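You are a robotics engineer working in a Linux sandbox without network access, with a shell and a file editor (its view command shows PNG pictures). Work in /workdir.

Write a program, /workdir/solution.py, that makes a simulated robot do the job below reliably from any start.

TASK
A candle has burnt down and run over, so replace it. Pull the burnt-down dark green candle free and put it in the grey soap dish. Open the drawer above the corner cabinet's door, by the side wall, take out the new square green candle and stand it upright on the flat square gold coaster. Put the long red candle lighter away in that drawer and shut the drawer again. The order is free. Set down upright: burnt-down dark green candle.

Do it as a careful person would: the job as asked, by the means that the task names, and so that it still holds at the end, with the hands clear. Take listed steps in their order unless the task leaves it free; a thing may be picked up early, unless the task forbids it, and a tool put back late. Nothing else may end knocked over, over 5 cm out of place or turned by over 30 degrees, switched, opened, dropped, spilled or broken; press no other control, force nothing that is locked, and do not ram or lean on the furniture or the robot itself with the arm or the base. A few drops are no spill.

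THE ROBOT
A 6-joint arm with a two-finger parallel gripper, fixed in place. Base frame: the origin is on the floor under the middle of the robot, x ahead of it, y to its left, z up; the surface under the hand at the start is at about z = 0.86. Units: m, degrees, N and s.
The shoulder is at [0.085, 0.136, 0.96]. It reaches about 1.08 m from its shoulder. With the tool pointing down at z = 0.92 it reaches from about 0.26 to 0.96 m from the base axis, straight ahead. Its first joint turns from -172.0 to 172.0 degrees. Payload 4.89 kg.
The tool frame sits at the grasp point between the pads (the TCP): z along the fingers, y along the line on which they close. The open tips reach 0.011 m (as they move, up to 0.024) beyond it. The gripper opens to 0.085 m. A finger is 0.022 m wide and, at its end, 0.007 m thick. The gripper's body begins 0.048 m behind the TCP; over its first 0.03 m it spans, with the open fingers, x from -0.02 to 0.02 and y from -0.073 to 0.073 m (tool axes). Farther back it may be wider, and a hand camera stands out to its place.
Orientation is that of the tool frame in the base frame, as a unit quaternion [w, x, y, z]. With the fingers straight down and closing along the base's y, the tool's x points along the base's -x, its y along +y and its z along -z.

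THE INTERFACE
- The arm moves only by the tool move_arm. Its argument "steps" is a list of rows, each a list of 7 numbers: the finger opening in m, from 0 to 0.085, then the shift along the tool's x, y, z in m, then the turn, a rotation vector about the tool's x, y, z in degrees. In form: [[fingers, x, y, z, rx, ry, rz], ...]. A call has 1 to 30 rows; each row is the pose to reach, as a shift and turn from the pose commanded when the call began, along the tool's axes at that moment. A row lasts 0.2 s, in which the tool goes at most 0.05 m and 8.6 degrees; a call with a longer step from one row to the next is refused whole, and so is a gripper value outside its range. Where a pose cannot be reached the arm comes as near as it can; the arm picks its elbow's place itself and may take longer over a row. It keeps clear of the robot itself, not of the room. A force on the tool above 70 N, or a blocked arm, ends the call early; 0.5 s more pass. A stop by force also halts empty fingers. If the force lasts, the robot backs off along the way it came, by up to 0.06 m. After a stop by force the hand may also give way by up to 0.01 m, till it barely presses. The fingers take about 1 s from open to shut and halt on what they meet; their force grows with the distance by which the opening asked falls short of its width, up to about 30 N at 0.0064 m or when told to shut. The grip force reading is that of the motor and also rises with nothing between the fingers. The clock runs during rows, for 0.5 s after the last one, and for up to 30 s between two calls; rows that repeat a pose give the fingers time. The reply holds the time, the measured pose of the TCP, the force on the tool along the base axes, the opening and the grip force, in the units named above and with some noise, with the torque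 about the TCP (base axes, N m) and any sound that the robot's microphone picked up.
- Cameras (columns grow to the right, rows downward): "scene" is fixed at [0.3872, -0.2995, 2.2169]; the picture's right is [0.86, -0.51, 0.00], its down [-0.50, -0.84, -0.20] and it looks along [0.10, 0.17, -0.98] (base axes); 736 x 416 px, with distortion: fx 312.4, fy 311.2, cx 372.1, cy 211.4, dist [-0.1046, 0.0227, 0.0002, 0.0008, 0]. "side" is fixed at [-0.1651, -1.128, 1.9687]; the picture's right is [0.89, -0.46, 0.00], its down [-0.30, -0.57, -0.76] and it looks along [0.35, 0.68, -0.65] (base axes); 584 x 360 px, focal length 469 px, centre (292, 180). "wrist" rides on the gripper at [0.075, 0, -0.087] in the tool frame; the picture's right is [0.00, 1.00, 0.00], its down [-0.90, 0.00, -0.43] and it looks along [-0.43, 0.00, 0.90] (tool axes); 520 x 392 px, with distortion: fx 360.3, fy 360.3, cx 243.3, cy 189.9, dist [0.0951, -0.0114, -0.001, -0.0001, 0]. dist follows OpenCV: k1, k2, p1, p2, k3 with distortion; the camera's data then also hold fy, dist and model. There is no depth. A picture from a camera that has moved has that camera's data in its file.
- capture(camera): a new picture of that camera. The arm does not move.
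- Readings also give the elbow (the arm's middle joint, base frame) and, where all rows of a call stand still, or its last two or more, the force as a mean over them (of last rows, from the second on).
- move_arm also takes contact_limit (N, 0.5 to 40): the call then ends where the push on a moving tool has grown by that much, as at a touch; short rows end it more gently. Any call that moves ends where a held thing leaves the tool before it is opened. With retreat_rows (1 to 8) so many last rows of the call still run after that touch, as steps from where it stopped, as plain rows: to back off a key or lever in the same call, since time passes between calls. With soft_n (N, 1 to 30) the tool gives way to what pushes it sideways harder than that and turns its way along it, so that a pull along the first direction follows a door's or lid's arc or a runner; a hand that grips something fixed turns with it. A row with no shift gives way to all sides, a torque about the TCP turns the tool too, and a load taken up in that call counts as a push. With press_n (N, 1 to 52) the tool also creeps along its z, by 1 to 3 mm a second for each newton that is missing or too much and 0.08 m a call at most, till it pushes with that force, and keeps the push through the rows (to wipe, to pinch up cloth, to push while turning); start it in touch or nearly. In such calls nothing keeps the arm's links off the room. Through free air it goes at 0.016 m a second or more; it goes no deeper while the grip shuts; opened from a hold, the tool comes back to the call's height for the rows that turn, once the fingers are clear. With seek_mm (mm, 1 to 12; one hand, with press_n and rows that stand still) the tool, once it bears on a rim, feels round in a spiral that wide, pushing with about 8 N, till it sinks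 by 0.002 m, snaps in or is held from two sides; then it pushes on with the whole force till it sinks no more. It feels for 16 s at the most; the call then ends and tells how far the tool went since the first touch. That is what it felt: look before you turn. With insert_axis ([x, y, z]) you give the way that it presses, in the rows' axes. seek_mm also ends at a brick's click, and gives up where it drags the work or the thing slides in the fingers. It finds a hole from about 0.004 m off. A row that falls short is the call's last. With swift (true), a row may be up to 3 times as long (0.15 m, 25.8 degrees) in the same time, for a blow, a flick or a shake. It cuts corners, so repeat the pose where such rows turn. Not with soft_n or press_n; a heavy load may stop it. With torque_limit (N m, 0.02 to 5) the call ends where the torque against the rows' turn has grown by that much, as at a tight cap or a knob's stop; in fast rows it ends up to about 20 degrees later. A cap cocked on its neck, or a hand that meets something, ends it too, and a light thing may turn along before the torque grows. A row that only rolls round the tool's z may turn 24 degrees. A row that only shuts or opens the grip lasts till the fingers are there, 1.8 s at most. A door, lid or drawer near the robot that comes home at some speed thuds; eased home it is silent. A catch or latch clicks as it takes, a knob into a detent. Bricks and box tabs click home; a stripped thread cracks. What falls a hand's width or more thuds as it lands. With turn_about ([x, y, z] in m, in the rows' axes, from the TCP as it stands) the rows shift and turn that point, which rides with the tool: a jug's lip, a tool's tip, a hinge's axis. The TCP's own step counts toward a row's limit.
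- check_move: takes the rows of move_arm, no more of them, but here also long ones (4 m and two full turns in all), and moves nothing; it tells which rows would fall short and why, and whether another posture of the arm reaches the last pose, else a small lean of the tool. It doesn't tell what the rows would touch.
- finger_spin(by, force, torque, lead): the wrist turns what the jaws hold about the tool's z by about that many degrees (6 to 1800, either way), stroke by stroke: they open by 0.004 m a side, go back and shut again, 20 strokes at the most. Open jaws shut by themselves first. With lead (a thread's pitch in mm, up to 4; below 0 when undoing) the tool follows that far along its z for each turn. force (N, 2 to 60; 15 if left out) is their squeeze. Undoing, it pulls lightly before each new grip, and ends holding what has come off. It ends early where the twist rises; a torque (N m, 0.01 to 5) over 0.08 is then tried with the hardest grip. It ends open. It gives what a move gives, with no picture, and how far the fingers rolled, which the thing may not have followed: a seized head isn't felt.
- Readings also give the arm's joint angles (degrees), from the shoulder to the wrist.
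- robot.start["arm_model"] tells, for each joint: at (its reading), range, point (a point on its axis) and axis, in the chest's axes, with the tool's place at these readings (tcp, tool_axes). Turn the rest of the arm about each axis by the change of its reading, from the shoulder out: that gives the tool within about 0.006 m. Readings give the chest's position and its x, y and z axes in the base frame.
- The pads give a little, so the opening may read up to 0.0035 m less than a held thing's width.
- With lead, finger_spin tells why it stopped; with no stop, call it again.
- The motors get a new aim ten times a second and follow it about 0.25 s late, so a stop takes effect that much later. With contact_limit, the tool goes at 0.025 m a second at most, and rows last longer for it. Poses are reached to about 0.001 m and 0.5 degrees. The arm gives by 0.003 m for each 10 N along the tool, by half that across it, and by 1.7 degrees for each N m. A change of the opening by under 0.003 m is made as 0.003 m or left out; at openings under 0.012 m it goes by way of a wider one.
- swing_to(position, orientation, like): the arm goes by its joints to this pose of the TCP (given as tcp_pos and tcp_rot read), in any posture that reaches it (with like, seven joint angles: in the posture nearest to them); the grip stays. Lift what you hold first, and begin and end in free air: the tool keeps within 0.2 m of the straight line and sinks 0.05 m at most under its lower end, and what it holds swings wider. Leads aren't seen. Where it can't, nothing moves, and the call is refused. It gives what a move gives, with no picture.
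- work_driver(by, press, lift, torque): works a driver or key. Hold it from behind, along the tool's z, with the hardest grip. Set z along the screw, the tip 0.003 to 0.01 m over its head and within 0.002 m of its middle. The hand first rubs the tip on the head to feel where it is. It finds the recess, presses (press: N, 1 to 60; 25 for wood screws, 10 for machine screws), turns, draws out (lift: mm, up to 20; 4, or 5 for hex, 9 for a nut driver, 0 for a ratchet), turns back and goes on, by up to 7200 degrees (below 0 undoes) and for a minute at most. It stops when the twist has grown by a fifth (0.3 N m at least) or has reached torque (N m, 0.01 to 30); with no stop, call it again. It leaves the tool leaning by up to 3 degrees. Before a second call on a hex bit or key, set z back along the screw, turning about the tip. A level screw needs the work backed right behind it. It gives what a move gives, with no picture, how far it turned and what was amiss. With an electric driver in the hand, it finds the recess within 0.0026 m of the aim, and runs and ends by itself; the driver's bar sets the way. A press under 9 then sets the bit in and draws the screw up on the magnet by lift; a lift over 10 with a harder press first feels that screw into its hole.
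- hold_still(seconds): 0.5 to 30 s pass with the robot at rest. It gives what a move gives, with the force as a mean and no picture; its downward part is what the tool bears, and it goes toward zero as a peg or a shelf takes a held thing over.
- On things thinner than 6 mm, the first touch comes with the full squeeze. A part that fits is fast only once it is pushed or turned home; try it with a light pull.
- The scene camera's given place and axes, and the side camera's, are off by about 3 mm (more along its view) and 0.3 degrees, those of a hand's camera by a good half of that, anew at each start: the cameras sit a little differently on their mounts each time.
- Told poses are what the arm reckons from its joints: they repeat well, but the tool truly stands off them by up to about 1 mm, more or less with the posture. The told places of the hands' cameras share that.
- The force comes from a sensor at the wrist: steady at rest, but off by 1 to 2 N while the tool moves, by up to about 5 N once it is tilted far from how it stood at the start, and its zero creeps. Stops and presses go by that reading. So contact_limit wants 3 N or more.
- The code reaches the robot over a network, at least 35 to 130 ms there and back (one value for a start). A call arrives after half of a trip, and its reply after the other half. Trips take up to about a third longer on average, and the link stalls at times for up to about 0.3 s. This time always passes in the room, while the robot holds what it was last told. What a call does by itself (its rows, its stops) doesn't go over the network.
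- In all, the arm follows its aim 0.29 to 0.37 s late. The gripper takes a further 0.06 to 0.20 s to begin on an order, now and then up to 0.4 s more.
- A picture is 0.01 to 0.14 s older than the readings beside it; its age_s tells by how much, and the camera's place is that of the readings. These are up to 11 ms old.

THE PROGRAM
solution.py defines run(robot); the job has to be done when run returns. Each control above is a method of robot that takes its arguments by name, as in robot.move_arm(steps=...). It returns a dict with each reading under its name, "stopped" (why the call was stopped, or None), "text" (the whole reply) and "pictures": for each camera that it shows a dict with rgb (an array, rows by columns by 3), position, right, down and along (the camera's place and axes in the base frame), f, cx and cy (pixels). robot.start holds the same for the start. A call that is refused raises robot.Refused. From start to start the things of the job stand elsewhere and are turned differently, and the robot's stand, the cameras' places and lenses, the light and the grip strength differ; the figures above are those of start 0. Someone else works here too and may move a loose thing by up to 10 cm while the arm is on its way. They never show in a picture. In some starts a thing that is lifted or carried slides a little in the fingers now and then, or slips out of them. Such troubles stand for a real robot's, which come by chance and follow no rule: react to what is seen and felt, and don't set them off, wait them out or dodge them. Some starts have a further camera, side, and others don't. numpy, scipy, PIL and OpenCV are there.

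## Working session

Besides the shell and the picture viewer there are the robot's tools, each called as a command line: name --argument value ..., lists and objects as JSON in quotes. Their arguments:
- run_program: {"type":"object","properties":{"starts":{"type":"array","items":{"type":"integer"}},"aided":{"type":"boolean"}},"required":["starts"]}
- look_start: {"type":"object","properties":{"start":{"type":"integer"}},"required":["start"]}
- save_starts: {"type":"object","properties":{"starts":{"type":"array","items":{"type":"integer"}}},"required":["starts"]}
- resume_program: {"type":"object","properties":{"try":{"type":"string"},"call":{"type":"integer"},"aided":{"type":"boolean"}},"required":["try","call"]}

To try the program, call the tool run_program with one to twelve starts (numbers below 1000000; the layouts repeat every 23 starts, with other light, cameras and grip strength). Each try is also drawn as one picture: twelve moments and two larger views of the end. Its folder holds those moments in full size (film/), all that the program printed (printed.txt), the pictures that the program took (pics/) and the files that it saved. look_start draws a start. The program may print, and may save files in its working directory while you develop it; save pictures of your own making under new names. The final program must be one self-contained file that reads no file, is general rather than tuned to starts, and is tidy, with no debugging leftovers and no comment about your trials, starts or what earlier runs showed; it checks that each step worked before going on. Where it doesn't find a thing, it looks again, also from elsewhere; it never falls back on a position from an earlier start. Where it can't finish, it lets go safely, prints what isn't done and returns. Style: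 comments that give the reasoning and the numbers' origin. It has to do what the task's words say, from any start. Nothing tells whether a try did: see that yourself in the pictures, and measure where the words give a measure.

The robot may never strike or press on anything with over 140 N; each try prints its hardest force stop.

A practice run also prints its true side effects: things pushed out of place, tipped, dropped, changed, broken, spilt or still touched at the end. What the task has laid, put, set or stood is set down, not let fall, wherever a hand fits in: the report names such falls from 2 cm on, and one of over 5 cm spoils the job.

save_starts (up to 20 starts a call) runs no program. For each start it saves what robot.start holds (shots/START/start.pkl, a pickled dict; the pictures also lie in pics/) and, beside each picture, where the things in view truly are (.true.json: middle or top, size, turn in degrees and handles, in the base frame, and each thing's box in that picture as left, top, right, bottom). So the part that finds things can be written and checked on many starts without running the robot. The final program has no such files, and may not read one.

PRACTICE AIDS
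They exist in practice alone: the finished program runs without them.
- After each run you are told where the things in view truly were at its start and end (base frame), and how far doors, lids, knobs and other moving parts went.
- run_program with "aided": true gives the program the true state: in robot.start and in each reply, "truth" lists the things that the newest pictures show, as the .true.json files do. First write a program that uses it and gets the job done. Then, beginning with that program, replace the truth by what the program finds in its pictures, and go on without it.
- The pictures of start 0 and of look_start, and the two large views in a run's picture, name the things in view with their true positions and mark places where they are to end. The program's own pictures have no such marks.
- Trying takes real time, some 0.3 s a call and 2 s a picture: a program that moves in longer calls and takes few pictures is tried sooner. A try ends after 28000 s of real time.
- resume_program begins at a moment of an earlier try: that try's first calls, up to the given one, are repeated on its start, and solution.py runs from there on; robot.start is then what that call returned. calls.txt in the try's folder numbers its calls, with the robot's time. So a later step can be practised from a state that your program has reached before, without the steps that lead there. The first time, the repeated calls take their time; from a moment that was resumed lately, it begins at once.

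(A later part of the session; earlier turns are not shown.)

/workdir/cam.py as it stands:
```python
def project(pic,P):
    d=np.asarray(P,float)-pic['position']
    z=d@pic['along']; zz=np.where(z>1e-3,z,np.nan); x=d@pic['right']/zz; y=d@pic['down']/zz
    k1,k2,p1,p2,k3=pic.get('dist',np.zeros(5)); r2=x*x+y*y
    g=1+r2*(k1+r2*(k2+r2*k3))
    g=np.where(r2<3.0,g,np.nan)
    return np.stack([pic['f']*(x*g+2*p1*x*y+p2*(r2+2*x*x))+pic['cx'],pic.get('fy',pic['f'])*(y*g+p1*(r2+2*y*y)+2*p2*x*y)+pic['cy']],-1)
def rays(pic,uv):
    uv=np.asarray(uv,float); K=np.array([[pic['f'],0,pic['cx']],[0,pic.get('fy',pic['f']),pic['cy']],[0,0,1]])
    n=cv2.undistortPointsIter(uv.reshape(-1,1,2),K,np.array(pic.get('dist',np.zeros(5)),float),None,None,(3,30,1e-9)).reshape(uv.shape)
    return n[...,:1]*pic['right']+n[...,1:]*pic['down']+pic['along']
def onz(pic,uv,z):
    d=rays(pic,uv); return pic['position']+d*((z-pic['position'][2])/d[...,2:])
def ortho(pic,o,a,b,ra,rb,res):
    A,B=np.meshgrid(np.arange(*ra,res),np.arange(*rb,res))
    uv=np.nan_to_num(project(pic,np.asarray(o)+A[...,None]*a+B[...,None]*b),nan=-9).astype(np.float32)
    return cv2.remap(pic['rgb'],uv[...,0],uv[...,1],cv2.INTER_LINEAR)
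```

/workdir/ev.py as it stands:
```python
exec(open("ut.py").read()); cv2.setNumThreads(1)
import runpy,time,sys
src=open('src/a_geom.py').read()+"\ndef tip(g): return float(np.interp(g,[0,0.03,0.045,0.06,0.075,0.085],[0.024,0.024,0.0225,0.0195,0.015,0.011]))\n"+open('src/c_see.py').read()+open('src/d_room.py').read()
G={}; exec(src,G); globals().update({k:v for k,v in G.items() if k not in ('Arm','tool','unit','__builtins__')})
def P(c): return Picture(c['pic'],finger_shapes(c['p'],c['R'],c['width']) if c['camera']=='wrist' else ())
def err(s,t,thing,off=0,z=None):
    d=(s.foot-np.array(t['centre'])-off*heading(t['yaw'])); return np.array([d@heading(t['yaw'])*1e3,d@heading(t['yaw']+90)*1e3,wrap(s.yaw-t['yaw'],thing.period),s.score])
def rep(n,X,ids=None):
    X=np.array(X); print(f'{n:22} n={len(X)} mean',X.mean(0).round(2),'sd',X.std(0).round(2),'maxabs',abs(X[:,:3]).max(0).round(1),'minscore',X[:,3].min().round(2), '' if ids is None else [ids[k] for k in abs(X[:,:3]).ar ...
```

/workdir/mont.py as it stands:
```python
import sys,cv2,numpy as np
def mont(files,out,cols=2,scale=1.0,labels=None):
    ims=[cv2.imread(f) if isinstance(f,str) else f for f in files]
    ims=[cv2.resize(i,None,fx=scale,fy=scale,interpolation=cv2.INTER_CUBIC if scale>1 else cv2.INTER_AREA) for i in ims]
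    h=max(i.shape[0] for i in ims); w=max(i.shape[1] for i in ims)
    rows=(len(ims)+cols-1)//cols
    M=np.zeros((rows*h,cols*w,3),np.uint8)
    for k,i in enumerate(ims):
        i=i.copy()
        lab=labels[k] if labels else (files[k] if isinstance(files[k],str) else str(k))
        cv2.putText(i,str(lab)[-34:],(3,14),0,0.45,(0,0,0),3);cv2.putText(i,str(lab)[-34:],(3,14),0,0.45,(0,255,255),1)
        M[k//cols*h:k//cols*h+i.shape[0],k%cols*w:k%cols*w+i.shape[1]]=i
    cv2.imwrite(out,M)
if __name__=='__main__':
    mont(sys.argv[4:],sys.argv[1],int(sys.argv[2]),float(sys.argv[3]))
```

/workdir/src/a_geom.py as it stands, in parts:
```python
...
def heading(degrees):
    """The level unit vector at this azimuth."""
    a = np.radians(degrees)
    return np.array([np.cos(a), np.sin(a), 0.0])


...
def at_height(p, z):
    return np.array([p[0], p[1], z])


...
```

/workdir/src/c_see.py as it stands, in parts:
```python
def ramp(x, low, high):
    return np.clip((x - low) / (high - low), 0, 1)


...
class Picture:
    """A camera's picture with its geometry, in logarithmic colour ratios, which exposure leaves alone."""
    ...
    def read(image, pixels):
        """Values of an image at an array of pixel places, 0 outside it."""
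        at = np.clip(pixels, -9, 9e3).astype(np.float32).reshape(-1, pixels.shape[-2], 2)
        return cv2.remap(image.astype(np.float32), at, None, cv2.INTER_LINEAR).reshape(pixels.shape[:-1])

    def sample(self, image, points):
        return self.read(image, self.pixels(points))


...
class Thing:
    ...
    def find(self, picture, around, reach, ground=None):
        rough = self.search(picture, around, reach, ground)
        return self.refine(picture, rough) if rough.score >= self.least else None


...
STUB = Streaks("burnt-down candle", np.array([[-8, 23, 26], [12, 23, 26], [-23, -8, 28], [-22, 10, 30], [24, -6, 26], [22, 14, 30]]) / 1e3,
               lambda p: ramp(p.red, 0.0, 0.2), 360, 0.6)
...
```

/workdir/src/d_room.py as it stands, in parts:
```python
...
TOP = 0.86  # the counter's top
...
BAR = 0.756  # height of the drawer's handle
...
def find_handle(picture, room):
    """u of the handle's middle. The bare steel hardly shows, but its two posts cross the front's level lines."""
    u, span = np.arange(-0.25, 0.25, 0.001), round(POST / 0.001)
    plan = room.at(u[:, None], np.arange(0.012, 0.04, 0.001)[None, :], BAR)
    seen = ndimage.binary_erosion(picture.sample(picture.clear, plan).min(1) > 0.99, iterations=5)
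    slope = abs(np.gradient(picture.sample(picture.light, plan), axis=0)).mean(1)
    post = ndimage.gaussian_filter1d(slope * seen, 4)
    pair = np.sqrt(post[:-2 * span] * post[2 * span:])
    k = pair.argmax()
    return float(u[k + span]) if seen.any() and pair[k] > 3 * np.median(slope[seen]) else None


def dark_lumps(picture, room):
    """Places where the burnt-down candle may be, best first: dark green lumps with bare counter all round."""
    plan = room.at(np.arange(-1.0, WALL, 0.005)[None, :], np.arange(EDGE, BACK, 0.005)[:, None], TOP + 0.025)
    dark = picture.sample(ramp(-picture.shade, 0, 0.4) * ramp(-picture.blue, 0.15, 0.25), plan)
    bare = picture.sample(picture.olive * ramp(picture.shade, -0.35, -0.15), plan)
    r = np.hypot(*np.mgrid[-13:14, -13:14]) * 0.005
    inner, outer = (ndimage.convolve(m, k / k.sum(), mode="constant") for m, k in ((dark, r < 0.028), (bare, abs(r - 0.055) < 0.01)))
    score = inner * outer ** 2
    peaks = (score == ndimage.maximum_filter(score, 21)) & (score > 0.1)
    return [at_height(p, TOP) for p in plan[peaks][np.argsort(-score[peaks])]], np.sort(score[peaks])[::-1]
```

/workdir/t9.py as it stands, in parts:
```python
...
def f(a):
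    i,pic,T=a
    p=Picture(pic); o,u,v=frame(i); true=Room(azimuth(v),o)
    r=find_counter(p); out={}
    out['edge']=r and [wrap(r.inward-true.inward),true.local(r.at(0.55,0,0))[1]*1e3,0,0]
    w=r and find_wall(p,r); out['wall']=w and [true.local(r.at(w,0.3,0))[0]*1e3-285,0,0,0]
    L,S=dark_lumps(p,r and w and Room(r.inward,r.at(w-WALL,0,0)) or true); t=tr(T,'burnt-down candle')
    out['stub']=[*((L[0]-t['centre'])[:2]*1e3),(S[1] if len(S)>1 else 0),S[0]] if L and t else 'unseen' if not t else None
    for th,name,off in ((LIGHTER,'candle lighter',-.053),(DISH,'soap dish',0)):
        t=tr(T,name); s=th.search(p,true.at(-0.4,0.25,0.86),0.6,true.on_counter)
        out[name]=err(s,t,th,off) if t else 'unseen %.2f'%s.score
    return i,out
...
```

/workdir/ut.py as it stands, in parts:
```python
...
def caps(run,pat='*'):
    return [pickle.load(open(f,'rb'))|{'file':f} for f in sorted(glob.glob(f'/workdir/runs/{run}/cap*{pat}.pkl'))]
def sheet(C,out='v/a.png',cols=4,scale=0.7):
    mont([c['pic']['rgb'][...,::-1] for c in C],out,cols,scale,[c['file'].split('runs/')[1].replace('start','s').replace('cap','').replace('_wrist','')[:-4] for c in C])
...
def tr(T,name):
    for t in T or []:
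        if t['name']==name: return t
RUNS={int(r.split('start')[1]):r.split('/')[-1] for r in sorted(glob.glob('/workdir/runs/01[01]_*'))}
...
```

View /workdir/v/a.png

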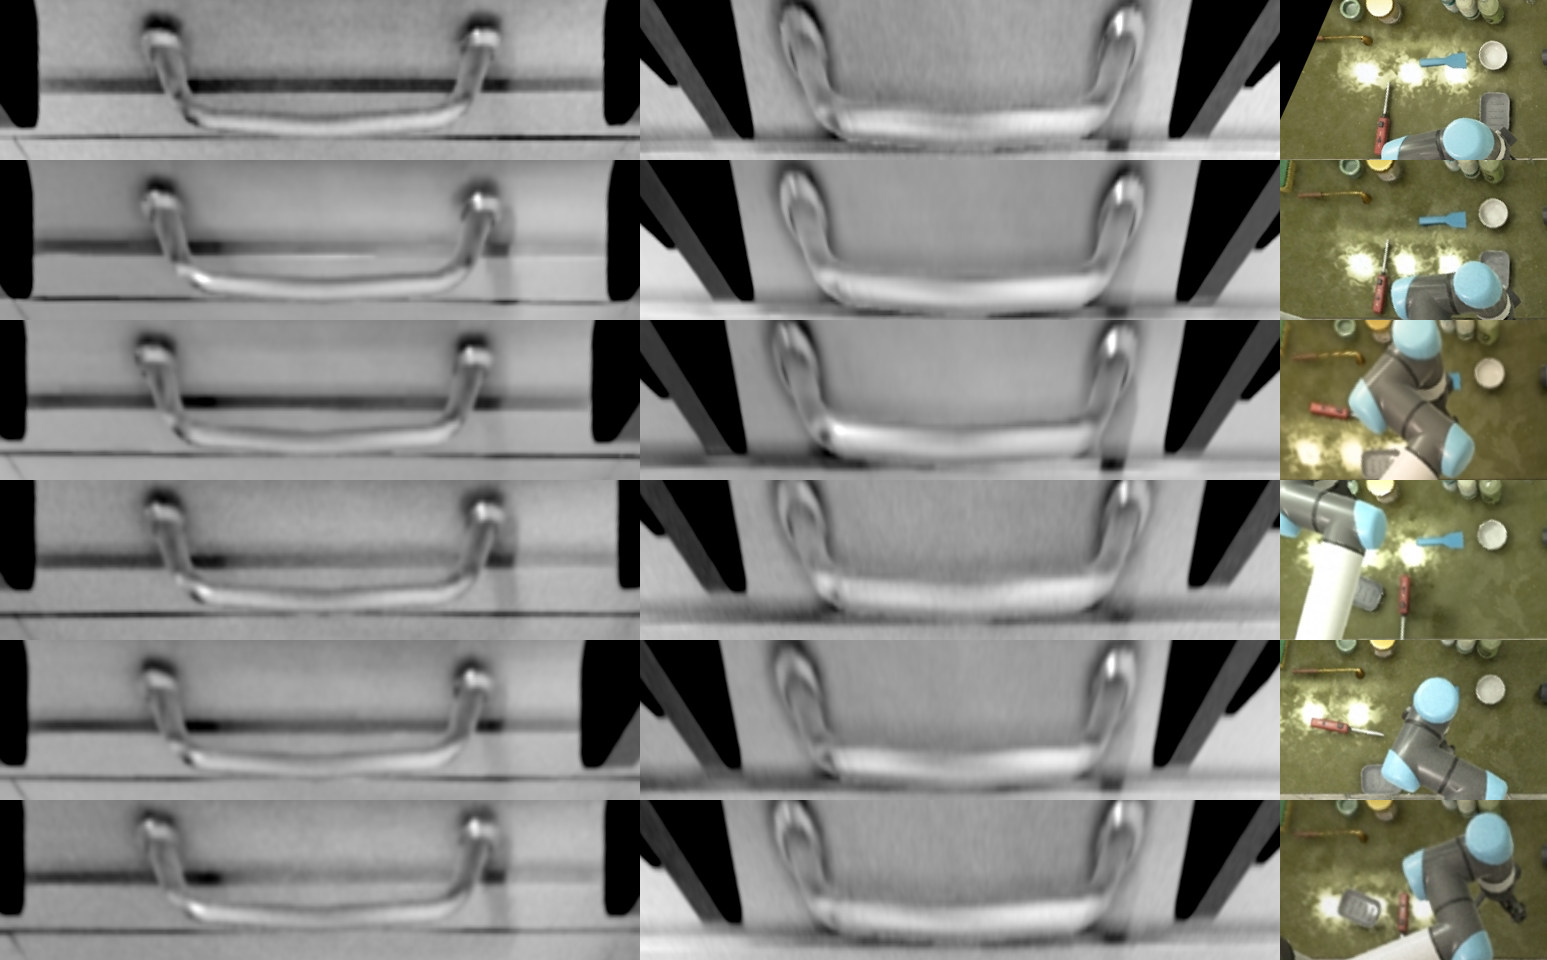

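```bash
cd /workdir && python3 - <<'E'
s=open('src/d_room.py').read()
s=s.replace("np.arange(0.012, 0.04, 0.001)[None, :], BAR)","np.arange(0.034, 0.054, 0.001)[None, :], BAR)")
s=s.replace('''    slope = abs(np.gradient(picture.sample(picture.light, plan), axis=0)).mean(1)
    post = ndimage.gaussian_filter1d(slope * seen, 4)
    pair = np.sqrt(post[:-2 * span] * post[2 * span:])
    k = pair.argmax()
    return float(u[k + span]) if seen.any() and pair[k] > 3 * np.median(slope[seen]) else None
''','''    light = picture.sample(picture.light, plan)
    odd = abs(light - ndimage.median_filter(light, (61, 1))).mean(1)
    post = ndimage.gaussian_filter1d(odd * seen, 4)
    pair = np.sqrt(post[:-2 * span] * post[2 * span:])
    k = pair.argmax()
    DBG.append((pair[k], np.median(odd[seen]), pair[abs(np.arange(len(pair))-k)>25].max()))
    return float(u[k + span]) if pair[k] > 0.06 else None
''')
a=s.index("    dark = picture.sample(ramp(-picture.shade, 0, 0.4)")
s=s[:a]+'''    maps = [picture.sample(m, plan) for m in (picture.light, picture.blue, picture.olive)]
    light, blue, _ = (ndimage.uniform_filter(m, 9) for m in maps)
    ring = np.round([11 * heading(a)[:2] for a in range(0, 360, 30)]).astype(int)
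    lights, blues, olives = (np.sort([np.roll(ndimage.uniform_filter(m, 3), at, (0, 1)) for at in ring], 0) for m in maps)
    # Shadows are as dark, but more yellow than the stone, where the wax is less so; grey things are bluer still.
    score = (lights[2] - light) * ramp(blue - blues[6], 0, 0.08) * ramp(-blue, 0.15, 0.25) * olives[2]
    peaks = (score == ndimage.maximum_filter(score, 21)) & (score > 0.04)
    return [at_height(p, TOP) for p in plan[peaks][np.argsort(-score[peaks])]], np.sort(score[peaks])[::-1]
DBG=[]
'''
open('src/d_room.py','w').write(s)
s=open('t9.py').read()
s=s.replace("for th,name,off in ((LIGHTER,'candle lighter',-.053),(DISH,'soap dish',0)):","for th,name,off in ():")
s+="print(np.array(DBG).min(0),np.array(DBG).max(0))\n"
open('t9.py','w').write(s)
E
time python3 t9.py 100
```

```text
edge                   n=100 mean [-0.04 -0.29  0.    0.  ] sd [0.26 6.3  0.   0.  ] maxabs [ 1.  16.4  0. ] minscore 0.0 
     []
wall                   n=86 mean [0.17 0.   0.   0.  ] sd [5.92 0.   0.   0.  ] maxabs [16.  0.  0.] minscore 0.0 
     [(13, None), (25, None), (28, None), (31, None), (34, None), (43, None), (44, None), (52, None), (63, None), (74, None), (76, None), (79, None), (82, None), (87, None)]
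stub                   n=22 mean [ 4.54 -4.19  0.09  0.17] sd [6.92 8.42 0.03 0.03] maxabs [20.6 19.2  0.2] minscore 0.1 
     [(1, [-791.11, 489.95, 0.18, 1.81]), (11, [-137.81, -240.14, 0.34, 0.52]), (12, [-886.63, 381.41, 0.24, 1.37]), (2, [-1022.64, 258.71, 0.26, 1.43]), (4, [-764.03, 536.47, 0.29, 2.15]), (6, [-135.79, -238.2, 0.14, 0.36]), (9, [-919.0, -12.0, 0.46, 1.0]), (13, [-6.86, -506.64, 2.06, 2.25]), (14, [-132.27, -234.61, 0.14, 0.37]), (15, [-306.16, 446.4, 0.16, 1.24]), (18, [-836.5, 432.12, 0.34, 1.4]), (19, [-917.0, -195.0, 0.18, 1.89]), (20, [-124.56, -241.32, 0.11, 0.48]), (21, [-848.81, 434.5, 0.15, 1.59]), (22, [-128.93, -227.02, 0.12, 0.21]), (3, [-888.28, 371.98, 1.43, 1.68]), (23, [251.32, -120.14, 0.98, 1.85]), (24, [-425.0, -157.94, 0.13, 0.26]), (26, [-807.33, 486.88, 0.37, 1.15]), (27, [-134.1, -237.85, 0.12, 0.41]), (28, [-512.44, 34.29, 0.16, 0.2]), (29, [-994.35, 258.85, 0.25, 1.47]), (31, [-699.82, 95.4, 0.17, 0.2]), (32, [70.0, -261.0, 0.12, 0.41]), (33, [-276.06, 447.51, 1.33, 1.34]), (34, [-798.82, 186.32, 0.21, 0.48]), (36, [-137.27, -238.61, 0.16, 0.22]), (37, [-137.39, -235.48, 0.08, 0.45]), (38, [-653.35, 623.88, 0.45, 1.85]), (39, [279.2, -187.8, 0.21, 1.76]), (40, [-135.27, -236.61, 0.15, 0.38]), (42, [69.0, -276.0, 0.09, 0.28]), (43, [-685.68, -38.95, 0.2, 0.46]), (44, [-671.54, 611.59, 0.87, 1.32]), (45, [-127.86, -227.43, 0.08, 0.49]), (46, [-6.94, -41.81, 0.15, 0.15]), (47, [-126.97, -238.91, 0.11, 0.49]), (48, [-952.27, 310.69, 0.95, 1.65]), (49, [-143.53, -232.42, 0.09, 0.48]), (50, [-316.88, 456.19, 1.53, 2.06]), (51, [-872.71, 395.91, 0.33, 1.59]), (52, [-28.07, -513.71, 0.26, 1.42]), (56, [-142.76, -235.19, 0.12, 0.44]), (57, [-739.56, 517.17, 0.19, 1.74]), (58, [-712.15, 110.0, 0.21, 0.47]), (60, [-128.91, -242.97, 0.17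, 0.31]), (61, [-971.72, 299.86, 0.31, 1.6]), (63, [-134.14, -246.01, 0.12, 0.37]), (65, [65.0, -259.0, 0.09, 0.32]), (66, [-139.04, -245.91, 0.14, 0.24]), (67, [-990.23, 265.8, 0.22, 1.92]), (69, [-691.42, 570.96, 1.53, 1.6]), (70, [204.15, -298.11, 1.62, 2.59]), (71, [-129.73, -237.14, 0.16, 0.43]), (72, [-741.91, 529.67, 0.11, 1.76]), (73, [-137.27, -245.68, 0.15, 0.34]), (74, [-636.18, -4.6, 0.22, 0.36]), (75, [-138.23, -225.71, 0.12, 0.14]), (76, [17.89, -29.34, 0.19, 0.2]), (77, [-140.27, -248.68, 0.11, 0.29]), (78, [76.0, -272.0, 0.13, 0.34]), (80, [-135.32, -229.7, 0.09, 0.52]), (81, [-134.44, -248.5, 0.12, 0.32]), (83, [-746.92, 522.53, 0.17, 0.49]), (84, [-126.21, -237.74, 0.12, 0.31]), (85, [-137.36, -220.59, 0.13, 0.28]), (87, [70.92, -407.65, 2.14, 2.55]), (89, [-184.74, -224.64, 0.09, 0.12]), (90, [-138.87, -233.01, 0.09, 0.51]), (91, [-311.17, -296.12, 0.16, 0.31]), (92, [-803.15, 450.34, 0.66, 1.04]), (93, [-680.63, 598.6, 0.14, 1.24]), (94, [-83.04, -590.68, 0.19, 1.76]), (95, [163.55, -352.44, 1.2, 2.31]), (96, [-142.49, -236.77, 0.16, 0.36]), (97, [-132.89, -243.36, 0.2, 0.26]), (98, [-860.73, 391.26, 0.93, 1.5]), (99, [13.93, -26.18, 0.13, 0.17])]
handle                 n=23 mean [-2.18  0.13 -0.04  0.  ] sd [2.18 2.1  0.2  0.  ] maxabs [5.7 4.7 0.5] minscore 0.0 
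[0.152  0.0059 0.0057] [0.2183 0.0135 0.0156]
real	0m23.803s
user	0m40.157s
sys	0m1.295s
```

```bash
cd /workdir && python3 - <<'E'
s=open('src/d_room.py').read()
a=s.index("    maps = [picture.sample(m, plan) for m in (picture.light")
s=s[:a]+'''    light, blue, olive = (picture.sample(m, plan) for m in (picture.light, picture.blue, picture.olive))
    darker, greyer = ndimage.median_filter(light, 25) - light, blue - ndimage.median_filter(blue, 25)
    # Shadows are as dark but more yellow than the stone, where the wax is less so; black things are not yellow at all.
    wax = ramp(darker, 0, 0.25) * ramp(greyer, -0.02, 0.08) * ramp(-blue, 0.1, 0.2)
    bare = olive * ramp(-abs(darker), -0.4, -0.2)
    r = np.hypot(*np.mgrid[-13:14, -13:14]) * 0.005
    inside, outside = (ndimage.convolve(m, k / k.sum(), mode="constant")
                       for m, k in ((wax, r < 0.03), (bare, abs(r - 0.055) < 0.01)))
    score = inside * outside ** 2
    peaks = (score == ndimage.maximum_filter(score, 21)) & (score > 0.04)
    return [at_height(p, TOP) for p in plan[peaks][np.argsort(-score[peaks])]], np.sort(score[peaks])[::-1]
DBG=[]
'''
open('src/d_room.py','w').write(s)
E
time python3 t9.py 100 | grep -A1 stub | cut -c1-1500
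```

```text
stub                   n=89 mean [1.47 2.11 0.19 0.27] sd [6.7  7.04 0.03 0.03] maxabs [17.1 16.9  0.2] minscore 0.2 
     [(24, [-432.07, -165.01, 0.3, 0.43]), (31, [-710.43, 91.86, 0.22, 0.28]), (34, [-798.82, 186.32, 0.24, 0.49]), (43, [-675.07, -35.42, 0.27, 0.28]), (46, [-417.07, -105.45, 0.26, 0.3]), (51, [-611.08, -42.5, 0.25, 0.42]), (58, [-712.15, 102.93, 0.26, 0.41]), (74, [-643.26, 2.47, 0.27, 0.5]), (84, [138.95, -184.7, 0.2, 0.21]), (89, [-170.66, -217.44, 0.25, 0.27]), (91, [-304.1, -296.12, 0.29, 0.48])]
real	0m51.564s
user	1m29.402s
sys	0m1.335s
```

```bash
cd /workdir && cat > t6.py <<'E'
exec(open('ut.py').read())
C=[]
for i in (2,9):
    R=RUNS[i]
    C+=[caps(R,'newheld')[1],caps(R,'newheld')[2],caps(R,'_dish')[1],caps(R,'_dish')[-1],caps(R,'lighterheld')[2],caps(R,'drawer1')[0],caps(R,'wrist_lighterput')[0],caps(R,'coaster')[0]]
sheet(C,'v/a.png',cols=4,scale=0.75)
E
python3 t6.py
```

```text
(no output)
```

View /workdir/v/a.png

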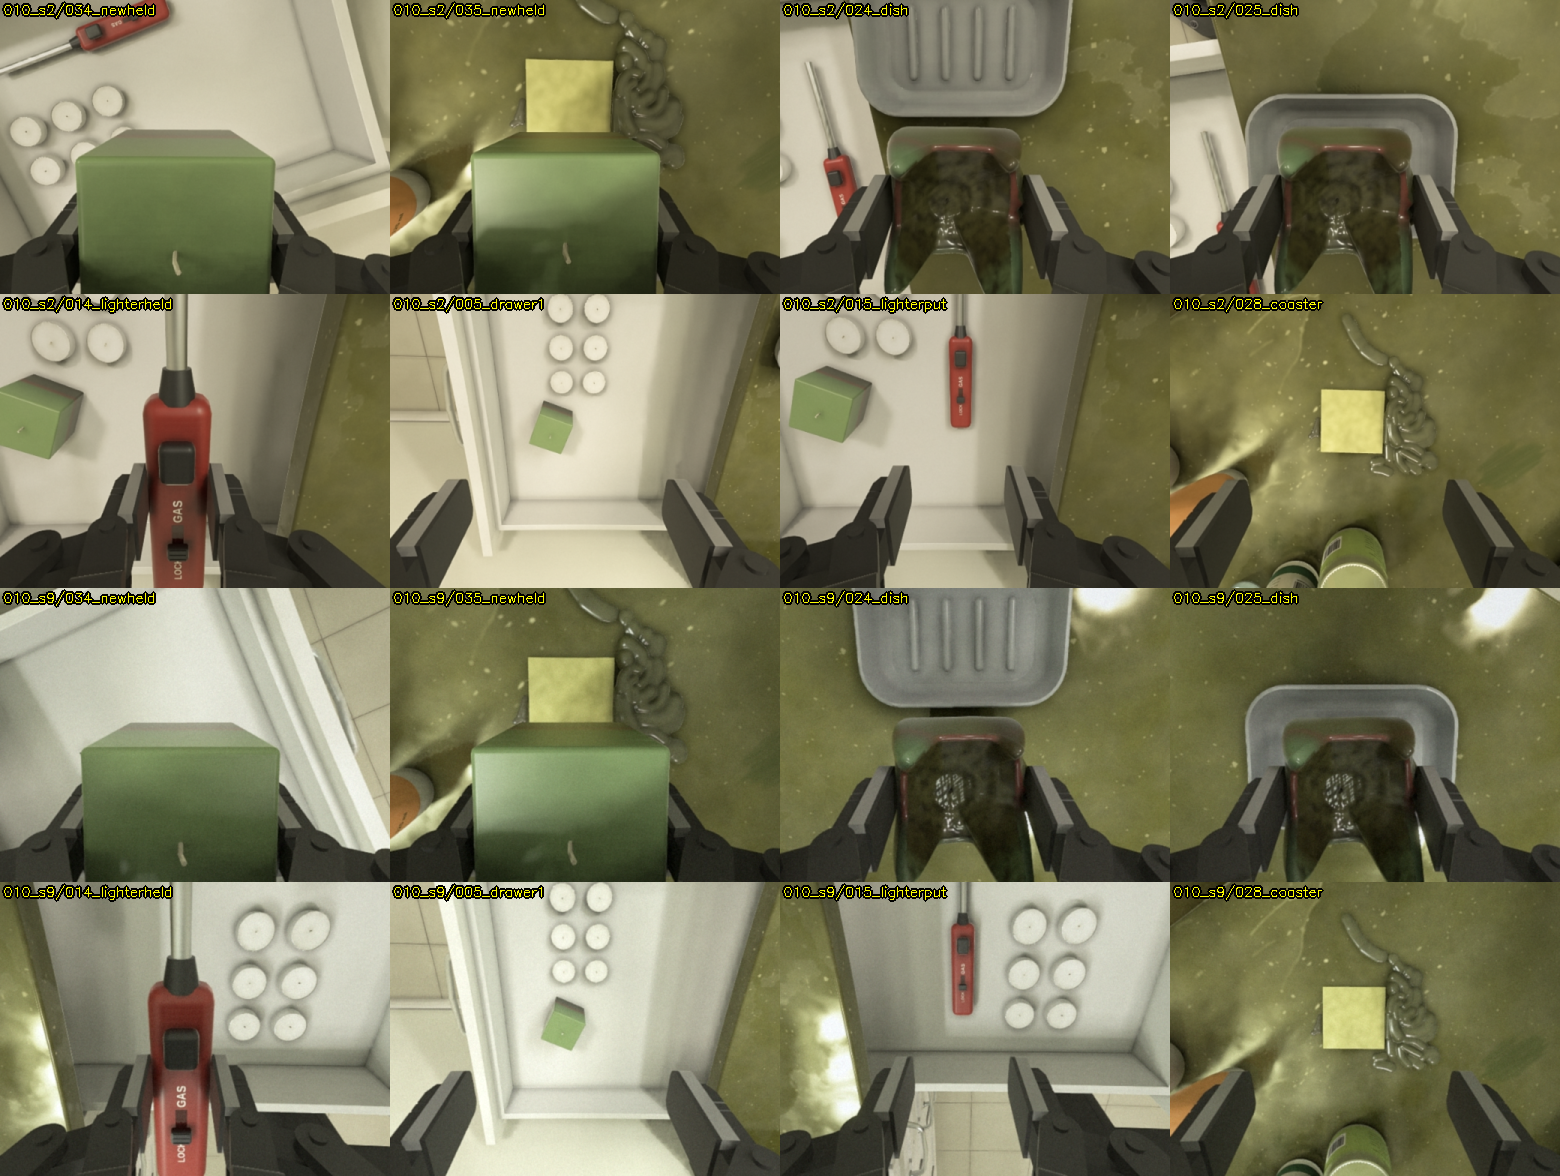

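```bash
cd /workdir && cat > t11.py <<'E'
exec(open('ut.py').read())
for i,R in sorted(RUNS.items()):
    for name,tags in (('candle lighter',['lighterheld']),('burnt-down candle',['stubheld','_dish']),('new square candle',['newheld'])):
        C=sum([caps(R,t) for t in tags],[]); L=[]
        for c in C:
            t=tr(c['truth'],name)
            if t: L.append(np.r_[c['R'].T@(np.array(t['centre'])-c['p'])*1e3,t['tilt'],c['width']*1e3])
        L=np.array(L)
        if len(L) and abs(L[:,:3]-L[0,:3]).max()>2.5: print(i,name,'\n',L.round(1))
E
python3 t11.py; grep -l "left the tool" runs/*/log.txt
```

```text
0 candle lighter 
 [[-89.   63.4  16.9   0.    0. ]
 [-89.1  63.2  76.8   0.    0. ]
 [-39.7   0.3  16.9   0.   27.9]
 [-39.8   0.2  16.8   0.   27.9]
 [-40.1   0.7  16.7   0.   27.9]]
2 new square candle 
 [[ 1.6  0.   6.4  0.  64. ]
 [ 2.1  0.7  5.4  0.  64. ]
 [-0.   0.7  9.5  2.  60.9]]
5 burnt-down candle 
 [[ 5.7  0.8 -1.9  0.  60.7]
 [ 5.5  1.3 -0.4  6.  60.5]
 [ 4.4  1.8  0.3  1.  60.5]
 [ 4.8  2.   0.7  1.  60.5]
 [ 4.2  2.3  0.5  1.  60.5]]
6 candle lighter 
 [[39.8 -0.7 17.2  0.  28.1]
 [40.5 -0.  20.4  1.  28.1]
 [40.6  0.2 23.4  2.  28.1]]
7 burnt-down candle 
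 [[ 4.7  1.7 -2.2  0.  61.9]
 [-7.9 -1.  72.   0.   7.2]]
8 candle lighter 
 [[-39.6   0.3  17.8   0.   28.1]
 [-39.8   0.2  18.2   0.   28.1]
 [-40.3  -0.3  23.2   1.   28.1]]
8 burnt-down candle 
 [[ 5.9  1.9 -0.8  0.  61.6]
 [ 5.1  1.5 -1.2  6.  61.2]
 [ 4.   2.6  1.5  5.  60.4]
 [ 3.6  2.6  1.5  5.  60.4]
 [ 3.8  3.2  2.1  5.  60.4]]
9 candle lighter 
 [[40.1 -0.3 17.4  0.  28.1]
 [40.3 -0.5 17.1  0.  28.1]
 [40.7  0.1 22.2  1.  28.1]]
9 burnt-down candle 
 [[ 5.5  1.2 -2.4  0.  60.7]
 [ 5.3  1.9 -1.4  6.  60.7]
 [ 5.3  3.   0.5  4.  60. ]
 [ 5.4  2.1  0.9  4.  60. ]
 [ 5.6  2.4  0.4  4.  60. ]]
11 burnt-down candle 
 [[ 6.1 -0.3 -2.2  0.  62.1]
 [ 4.5  0.1 10.1  6.  55.2]
 [ 3.   0.8 10.7  1.  55.2]
 [ 3.2  1.  10.4  1.  55.2]
 [ 3.1  1.4 10.4  1.  55.2]]
14 burnt-down candle 
 [[  5.4   1.1  -3.3   0.   61.9]
 [-13.2   0.5 105.7   0.    0. ]]
16 candle lighter 
 [[40.6  0.1 17.1  0.  28. ]
 [39.9  0.6 17.5  0.  28. ]
 [39.5 -0.1 21.1  1.  28. ]]
17 candle lighter 
 [[ -1.2  76.7  16.5   0.    0. ]
 [ -0.8  77.   76.3   0.    0. ]
 [-39.8  -0.1  17.1   0.   27.9]
 [-39.6  -0.3  17.1   0.   27.9]
 [-37.9   1.1  16.7   1.   27.9]]
19 candle lighter 
 [[-316.6   73.3  208.6    0.     0. ]
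 [-316.3   73.3  215.7    0.     0. ]
 [-316.2   73.9  215.8    0.     0. ]
 [-316.2   73.9  215.8    0.     0. ]
 [-316.2   73.9  215.8    0.     0. ]
 [-316.2   73.9  215.8    0.     0. ]]
20 new square candle 
 [[  1.7  -1.1   5.5   0.   61.5]
 [-39.2  -0.3 222.8   0.   42.3]]
runs/010_start7/log.txt
runs/011_start14/log.txt
runs/011_start20/log.txt
runs/012_start18/log.txt
```

```bash
cd /workdir && cat src/exp.py; cat mock.py; ls runs | tail -12; R=$(ls -d runs/018_* | head -1); grep -v look $R/log.txt | cut -c1-260 | tail -22
```

```text
def run(robot):
    import re
    h=Hand(robot); arm=h.arm; print(h.q)
    for q1 in range(-110,111,20):
      for z in (1.08,0.9):
        q0=h.q.copy(); P=[]
        def at(q1,r,z):
            p=at_height(arm.foot+r*heading(q1)+arm.offset*heading(q1+90),z); return p,tool(q1)
        for a in np.linspace(q0[0],q1,6): P.append(at(a,0.6,1.1))
        rs=np.arange(0.56,0.15,-0.02)
        for r in rs: P.append(at(q1,r,z))
        rows=[[0.085,*map(float,h.R.T@(p-h.p)),*map(float,Rotation.from_matrix(h.R.T@R).as_rotvec(degrees=True))] for p,R in P]
        try: t=robot.check_move(steps=rows)
        except Exception as e: print(q1,e); continue
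        m=re.search(r'row (\d+): ([^;]*)',t['text'])
        if m:
            k=int(m[1])-1; print(q1,z,'row',k,'r',rs[k-6] if k>=6 else None,arm.joints(*P[k]).round(0),m[2])
        else: print(q1,z,t['text'][:150])
    print({k:v for k,v in t.items() if k!='pictures'})
# kinematics-only stand-in for the robot, to catch crashes before a real try
import sys,pickle,json,glob,os,runpy,numpy as np
from scipy.spatial.transform import Rotation as Rot
os.makedirs('/tmp/mock',exist_ok=True); os.chdir('/tmp/mock'); os.system('rm -f /tmp/mock/*')
G=runpy.run_path('/workdir/solution.py')
class M:
    class Refused(Exception): pass
    def __init__(s,i):
        s.start=pickle.load(open(f'/workdir/shots/{i}/start.pkl','rb')); T={}
        for f in glob.glob(f'/workdir/shots/{i}/pics/*.true.json'):
            for t in json.load(open(f))['things']: T[t['name']]=t
        d=T.get('corner cabinet drawer') or dict(handles=[[0.667,-0.047,0.756]],axis=[-.71,-.71,0])
        v=-np.array(d['axis']);u=np.array([v[1],-v[0],0])
        T['new square candle']=dict(name='new square candle',centre=np.array(d['handles'][0])+0.1*u-0.23*v,yaw=i*17.,tilt=0)
        s.T=list(T.values()); s.start['truth']=s.T; s.arm=G['Arm'](s.start); s.r=dict(s.start)
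        w,x,y,z=s.start['tcp_rot']; s.p=np.array(s.start['tcp_pos']); s.R=Rot.from_quat([x,y,z,w]).as_matrix()
    def move_arm(s,steps,**k):
        p0,R0=s.p,s.R; assert len(steps)<=30
        for r in steps:
            p=p0+R0@r[1:4]; R=R0@Rot.from_rotvec(r[4:],degrees=True).as_matrix()
            assert np.linalg.norm(p-s.p)<0.05 and np.degrees(Rot.from_matrix(s.R.T@R).magnitude())<8.6,(p,s.p)
            q=s.arm.solve(p,R,2)
            if q is None: print('UNREACH',p,s.arm.joints(p,R)); q=s.q
            s.p,s.R,s.q=p,R,q
        x,y,z,w=Rot.from_matrix(s.R).as_quat()
        s.r.update(tcp_pos=list(s.p),tcp_rot=[w,x,y,z],gripper_width=r[0] or 0.03,text='',time=s.r['time']+0.2*len(steps)+0.5); s.r['joint angles']=[q[0],q[1],0,*q[2:]]
        return dict(s.r)
    def capture(s,camera): return dict(pictures={camera:{}},truth=s.T)
for i in map(int,sys.argv[1:]):
    m=M(i)
    try: G['run'](m); print(i,'ok',m.r['time'])
    except Exception as e:
        import traceback; print(i,traceback.format_exc()[-600:])
014_start14
015_start17
016_start17
017_start11
017_start14
017_start15
017_start3
017_start30
017_start37
017_start6
017_start7
018_start19grep: runs/018_start19/log.txt: No such file or directory
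```

```bash
cd /workdir && for R in runs/017_start14 runs/017_start3; do grep -v look $R/log.txt | sed 's/q \[[^]]*\]//' | cut -c1-230 | tail -19; echo; done; cat runs/018_start19/printed.txt | cut -c1-200 | head -30; grep -h "left the tool" runs/011_start20/log.txt | cut -c1-600
```

```text
  move t 7.1 p [0.8927 0.2377 1.0137]  F [0.3, -1.4, 0.3] M [0.18, 0.02, 0.01] w 0.0853 gf 0.1
  move t 8.0 p [0.9188 0.2681 1.0063]  F [-0.3, 0.0, 0.8] M [-0.01, -0.04, 0.0] w 0.0853 gf 0.1
  move t 9.3 p [0.9179 0.267  0.9271]  F [-0.2, -0.6, 1.0] M [0.07, 0.0, 0.01] w 0.0802 gf 0.2
  move t 11.6 p [0.9189 0.2689 0.8863]  F [0.1, -0.2, 0.7] M [0.03, 0.02, 0.0] w 0.0802 gf 0.0
  grip t 14.1 p [0.9191 0.2677 0.8871]  F [2.4, -2.7, 2.2] M [-0.1, 0.03, -0.24] w 0.0619 gf 27.8
  move t 15.4 p [0.9191 0.2677 0.8872]  F [3.1, -2.3, -1.2] M [-0.13, 0.02, -0.23] w 0.0619 gf 27.5
  move t 16.7 p [0.9191 0.2677 0.8872]  F [3.5, -2.4, -4.2] M [-0.12, 0.01, -0.24] w 0.0619 gf 28.3
  move t 17.9 p [0.9191 0.2677 0.8872]  F [4.6, -2.1, -7.0] M [-0.15, 0.01, -0.24] w 0.0619 gf 27.4
  move t 19.2 p [0.9191 0.2678 0.8873]  F [5.6, -1.9, -10.1] M [-0.18, 0.0, -0.26] w 0.0619 gf 27.0
  move t 20.5 p [0.9191 0.2678 0.8873]  F [6.5, -2.0, -13.1] M [-0.2, 0.0, -0.29] w 0.0619 gf 27.0
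  move t 21.8 p [0.9191 0.2678 0.8874]  F [7.4, -1.8, -16.0] M [-0.27, -0.02, -0.32] w 0.0619 gf 27.1
  move t 23.1 p [0.9191 0.2679 0.8875]  F [8.1, -1.6, -19.0] M [-0.35, 0.01, -0.34] w 0.0615 gf 26.8
  move t 24.4 p [0.9183 0.2681 0.8899]  F [5.9, -2.6, -18.3] M [-0.19, -0.03, -0.28] w 0.0615 gf 26.6
  move t 25.6 p [0.9179 0.2682 0.8908]  F [6.1, -1.4, -19.2] M [-0.31, -0.05, -0.31] w 0.0615 gf 26.8
  move t 27.5 p [0.9181 0.2684 0.9065]  F [0.1, -0.7, -0.1] M [0.08, 0.03, 0.01] w 0.0568 gf 27.8
  move t 29.6 p [0.9181 0.2683 0.9359]  F [0.4, 0.0, 0.2] M [-0.01, 0.1, -0.02] w 0.0568 gf 27.0

  move t 6.9 p [0.8024 0.177  1.0569]  F [0.2, 0.0, -0.6] M [-0.02, -0.02, -0.01] w 0.0851 gf 0.1
  move t 9.5 p [0.9854 0.4078 1.0106]  F [-0.1, -0.6, -0.6] M [0.05, -0.1, 0.03] w 0.0851 gf 0.1
  move t 10.9 p [0.9868 0.4082 0.9274]  F [0.1, -0.3, -0.5] M [0.04, -0.02, 0.03] w 0.0804 gf 0.0
  move t 13.3 p [0.985  0.4088 0.888 ]  F [-0.5, -0.4, -0.6] M [0.05, -0.11, 0.01] w 0.0804 gf 0.0
  grip t 15.1 p [0.9849 0.4087 0.8881]  F [-0.3, -0.5, -0.8] M [0.06, -0.09, 0.01] w 0.0599 gf 27.4
  move t 16.5 p [0.9849 0.4087 0.8882]  F [-0.3, -0.3, -2.6] M [0.04, -0.07, -0.01] w 0.0599 gf 27.4
  move t 17.9 p [0.9849 0.4088 0.8883]  F [-1.5, 0.3, -8.0] M [-0.09, -0.07, -0.1] w 0.0599 gf 27.6
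  move t 19.3 p [0.9848 0.4089 0.8885]  F [-2.4, 0.3, -14.5] M [-0.19, -0.01, -0.15] w 0.0599 gf 26.9
  move t 20.9 p [0.9848 0.4086 0.8965]  F [-0.8, -0.5, -1.1] M [0.06, -0.14, -0.01] w 0.0596 gf 26.1
  move t 23.1 p [0.9851 0.4086 0.9258]  F [-0.6, -1.3, -1.2] M [0.15, -0.11, 0.04] w 0.0596 gf 26.5

[25.6 -4.1 96.3 92.2 90.  25.6]
-110 1.08 row 14 r 0.3999999999999999 [-110.  -12.  110.   98.   90.   -0.] the arm would meet the robot's body
-110 0.9 row 6 r 0.56 [-110.   19.  106.  124.   90.   -0.] the arm would meet the robot's body
-90 1.08 every row is in reach
-90 0.9 row 26 r 0.1599999999999997 [-90. -49. 153. 105.  90.  -0.] the arm would meet the robot's body
-70 1.08 every row is in reach
-70 0.9 row 26 r 0.1599999999999997 [-70. -49. 153. 105.  90.   0.] the arm would meet the robot's body
-50 1.08 every row is in reach
-50 0.9 row 26 r 0.1599999999999997 [-50. -49. 153. 105.  90.   0.] the arm would meet the robot's body
-30 1.08 every row is in reach
-30 0.9 row 26 r 0.1599999999999997 [-30. -49. 153. 105.  90.   0.] the arm would meet the robot's body
-10 1.08 every row is in reach
-10 0.9 row 26 r 0.1599999999999997 [-10. -49. 153. 105.  90.  -0.] the arm would meet the robot's body
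10 1.08 every row is in reach
10 0.9 row 26 r 0.1599999999999997 [ 10. -49. 153. 105.  90.   0.] the arm would meet the robot's body
30 1.08 row 21 r 0.2599999999999998 [ 30. -33. 122.  89.  90.  -0.] the arm would meet the robot's body
30 0.9 row 23 r 0.21999999999999975 [ 30. -33. 149. 117.  90.  -0.] the arm would meet the robot's body
50 1.08 row 16 r 0.3599999999999999 [ 50. -18. 114.  96.  90.  -0.] the arm would meet the robot's body
50 0.9 row 20 r 0.2799999999999998 [ 50. -20. 144. 124.  90.  -0.] the arm would meet the robot's body
70 1.08 row 16 r 0.3599999999999999 [ 70. -18. 114.  96.  90.  -0.] the arm would meet the robot's body
70 0.9 row 20 r 0.2799999999999998 [ 70. -20. 144. 124.  90.  -0.] the arm would meet the robot's body
90 1.08 row 14 r 0.3999999999999999 [ 90. -12. 110.  98.  90.   0.] the arm would meet the robot's body
90 0.9 row 18 r 0.31999999999999984 [ 90. -13. 139. 126.  90.   0.] the arm would meet the robot's body
110 1.08 row 11 r 0.45999999999999996 [110.  -4. 103.  99.  90.   0.] the arm would meet the robot's body
110 0.9 row 15 r 0.3799999999999999 [110.  -4. 132. 128.  90.   0.] the arm would meet the robot's body
{'stopped': None, 'text': "would fall short: row 16, 17, 18, 19, 20, 21, 22, 23, 24, 25, 26, 27 (row 16: the arm would meet the robot's body; short by 0.014 m and 0.0 degrees; no clear posture reaches
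  move t 146.2 p [ 0.4859 -0.3362  0.9802] q [ -51.     5.9  111.5  126.7   93.5 -159.5] F [-0.3, 0.7, -0.2] M [-0.11, -0.04, -0.05] w 0.0423 gf 1.4 heard: thud stopped in row 8: the held thing left the tool; the commanded pose is now the measured one
```

```bash
cd /workdir && cat > t12.py <<'E'
exec(open('ev.py').read())
def cal(c):
    p=Picture(c['pic']); w=c['width']; W=lambda x,y,z: c['p']+np.stack(np.broadcast_arrays(x,y,z),-1)@c['R'].T
    d=np.arange(-0.008,0.008,0.0001); out=[]
    for s in (-1,1):
        a=p.sample(p.light,W(-0.011,s*(w/2+d[None,:]),np.linspace(-0.012,-0.002,9)[:,None])).mean(0)
        out.append(d[ndimage.gaussian_filter1d(a,3,order=1).argmin()])
    ey=(out[1]-out[0])/2; half=(out[1]+out[0])/2; zz=[]
    for s in (-1,1):
        a=p.sample(p.light,W(0.011,s*(w/2+half+np.linspace(0.002,0.005,5)[:,None])+ey,0.011+1.5*d[None,:])).mean(0)
        zz.append(1.5*d[ndimage.gaussian_filter1d(a,3,order=1).argmax()])
    return np.array([ey,half,*zz])*1e3
X=[]
for i,R in sorted(RUNS.items()):
    k=cal(caps(R,'handle1')[0]); k2=cal(caps(R,'handle2')[0])
    c=caps(R,'stub3')[0]; t=tr(c['truth'],'burnt-down candle'); s=STUB.find(P(c),at_height(t['centre'],.862),0.03)
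    e=c['R'].T@(s.foot-at_height(np.array(t['centre'])-0.002*heading(t['yaw']),.862))*1e3
    X.append([i,*k,*k2,*e[:2]])
X=np.array(X); np.set_printoptions(precision=1); print(X)
for a,b in ((X[:,1],X[:,-1]),((X[:,3]+X[:,4])/2,X[:,-2])):
    f=np.polyfit(a,b,1); print(f.round(3).tolist(),b.std().round(2),(b-np.polyval(f,a)).std().round(2))
E
python3 t12.py
```

```text
[[ 0.  -2.6 -1.8  3.6 -0.2 -0.8  0.8  0.4  0.7 -0.2  0.8]
 [ 1.   2.2 -0.9 -4.8 -5.6  2.3 -0.8 -3.  -0.2 -1.4  0.2]
 [ 2.   1.8  5.5 -1.4 -7.4 -2.2  0.9 -2.   2.8 -1.4 -1. ]
 [ 3.  -1.1  1.8  2.2  1.8 -1.7  2.   4.2  2.2  3.   2.8]
 [ 4.  -1.   2.  -0.5 -0.3 -1.1  2.1 -0.6  0.4  0.9  0.6]
 [ 5.   2.1 -0.3  1.6 -2.7  2.1  0.  -0.   1.2 -2.  -0.5]
 [ 6.  -0.6 -0.1 -4.7  1.2 -0.5  0.  -4.5 -4.5 -3.1  1.1]
 [ 7.  -2.1 -0.2 -1.2 -5.1 -2.2  0.1 -4.2 -1.1  2.6 -1.7]
 [ 8.  -1.5  1.4  3.6 -1.1 -1.2  1.3  1.   3.1 -1.1 -1.6]
 [ 9.  -1.6 -0.1  1.2  1.2 -1.4 -0.1 -6.5 -6.  -1.3  0.4]
 [10.   0.4 -0.  -5.  -5.   0.3  0.3 -1.7 -1.4  1.4  1.7]
 [11.   2.1 -0.5 -2.  -1.5  2.1 -0.6 -2.9  2.5 -1.1  4.4]
 [12.  -1.4  0.2  1.5  0.9 -1.4  0.1 -3.8  1.3 -0.1  0.9]
 [13.  -1.6  0.7 -2.3 -2.1 -2.   0.9 -0.6  0.4  0.7  0.6]
 [14.   0.4  0.1  2.7 -3.6  0.8  0.3 -4.2  1.5 -2.  -0.5]
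 [15.   0.3 -1.  -3.2 -2.7  0.2 -0.8 -7.2 -6.9 -1.6 -3. ]
 [16.   1.5 -0.4 -5.9 -1.1  1.1 -0.2 -4.8 -4.2  0.8 -0.3]
 [17.  -1.3 -2.1 -0.9  3.1  1.6  0.9 -1.8 -1.8 -1.   1.5]
 [18.  -0.6  1.6 -0.5 -0.5 -0.4  1.7 -0.8  5.1 -0.3  0.9]
 [19.  -1.7 -0.5 -6.9 -1.1 -1.9 -0.4 -5.9  0.1  1.5 -0.9]
 [20.   3.2  2.8 -1.7 -0.2 -0.5 -0.7  0.7  0.4  1.1  1.1]
 [21.  -0.2  1.4  0.7  0.7 -0.2  1.4  1.2  4.   0.2  0.6]
 [22.  -2.5  1.  -1.8 -1.2 -2.8  1.2 -0.3 -0.5  0.1  0.1]]
[0.109, 0.386] 1.5 1.49
[-0.03, -0.237] 1.5 1.5
```

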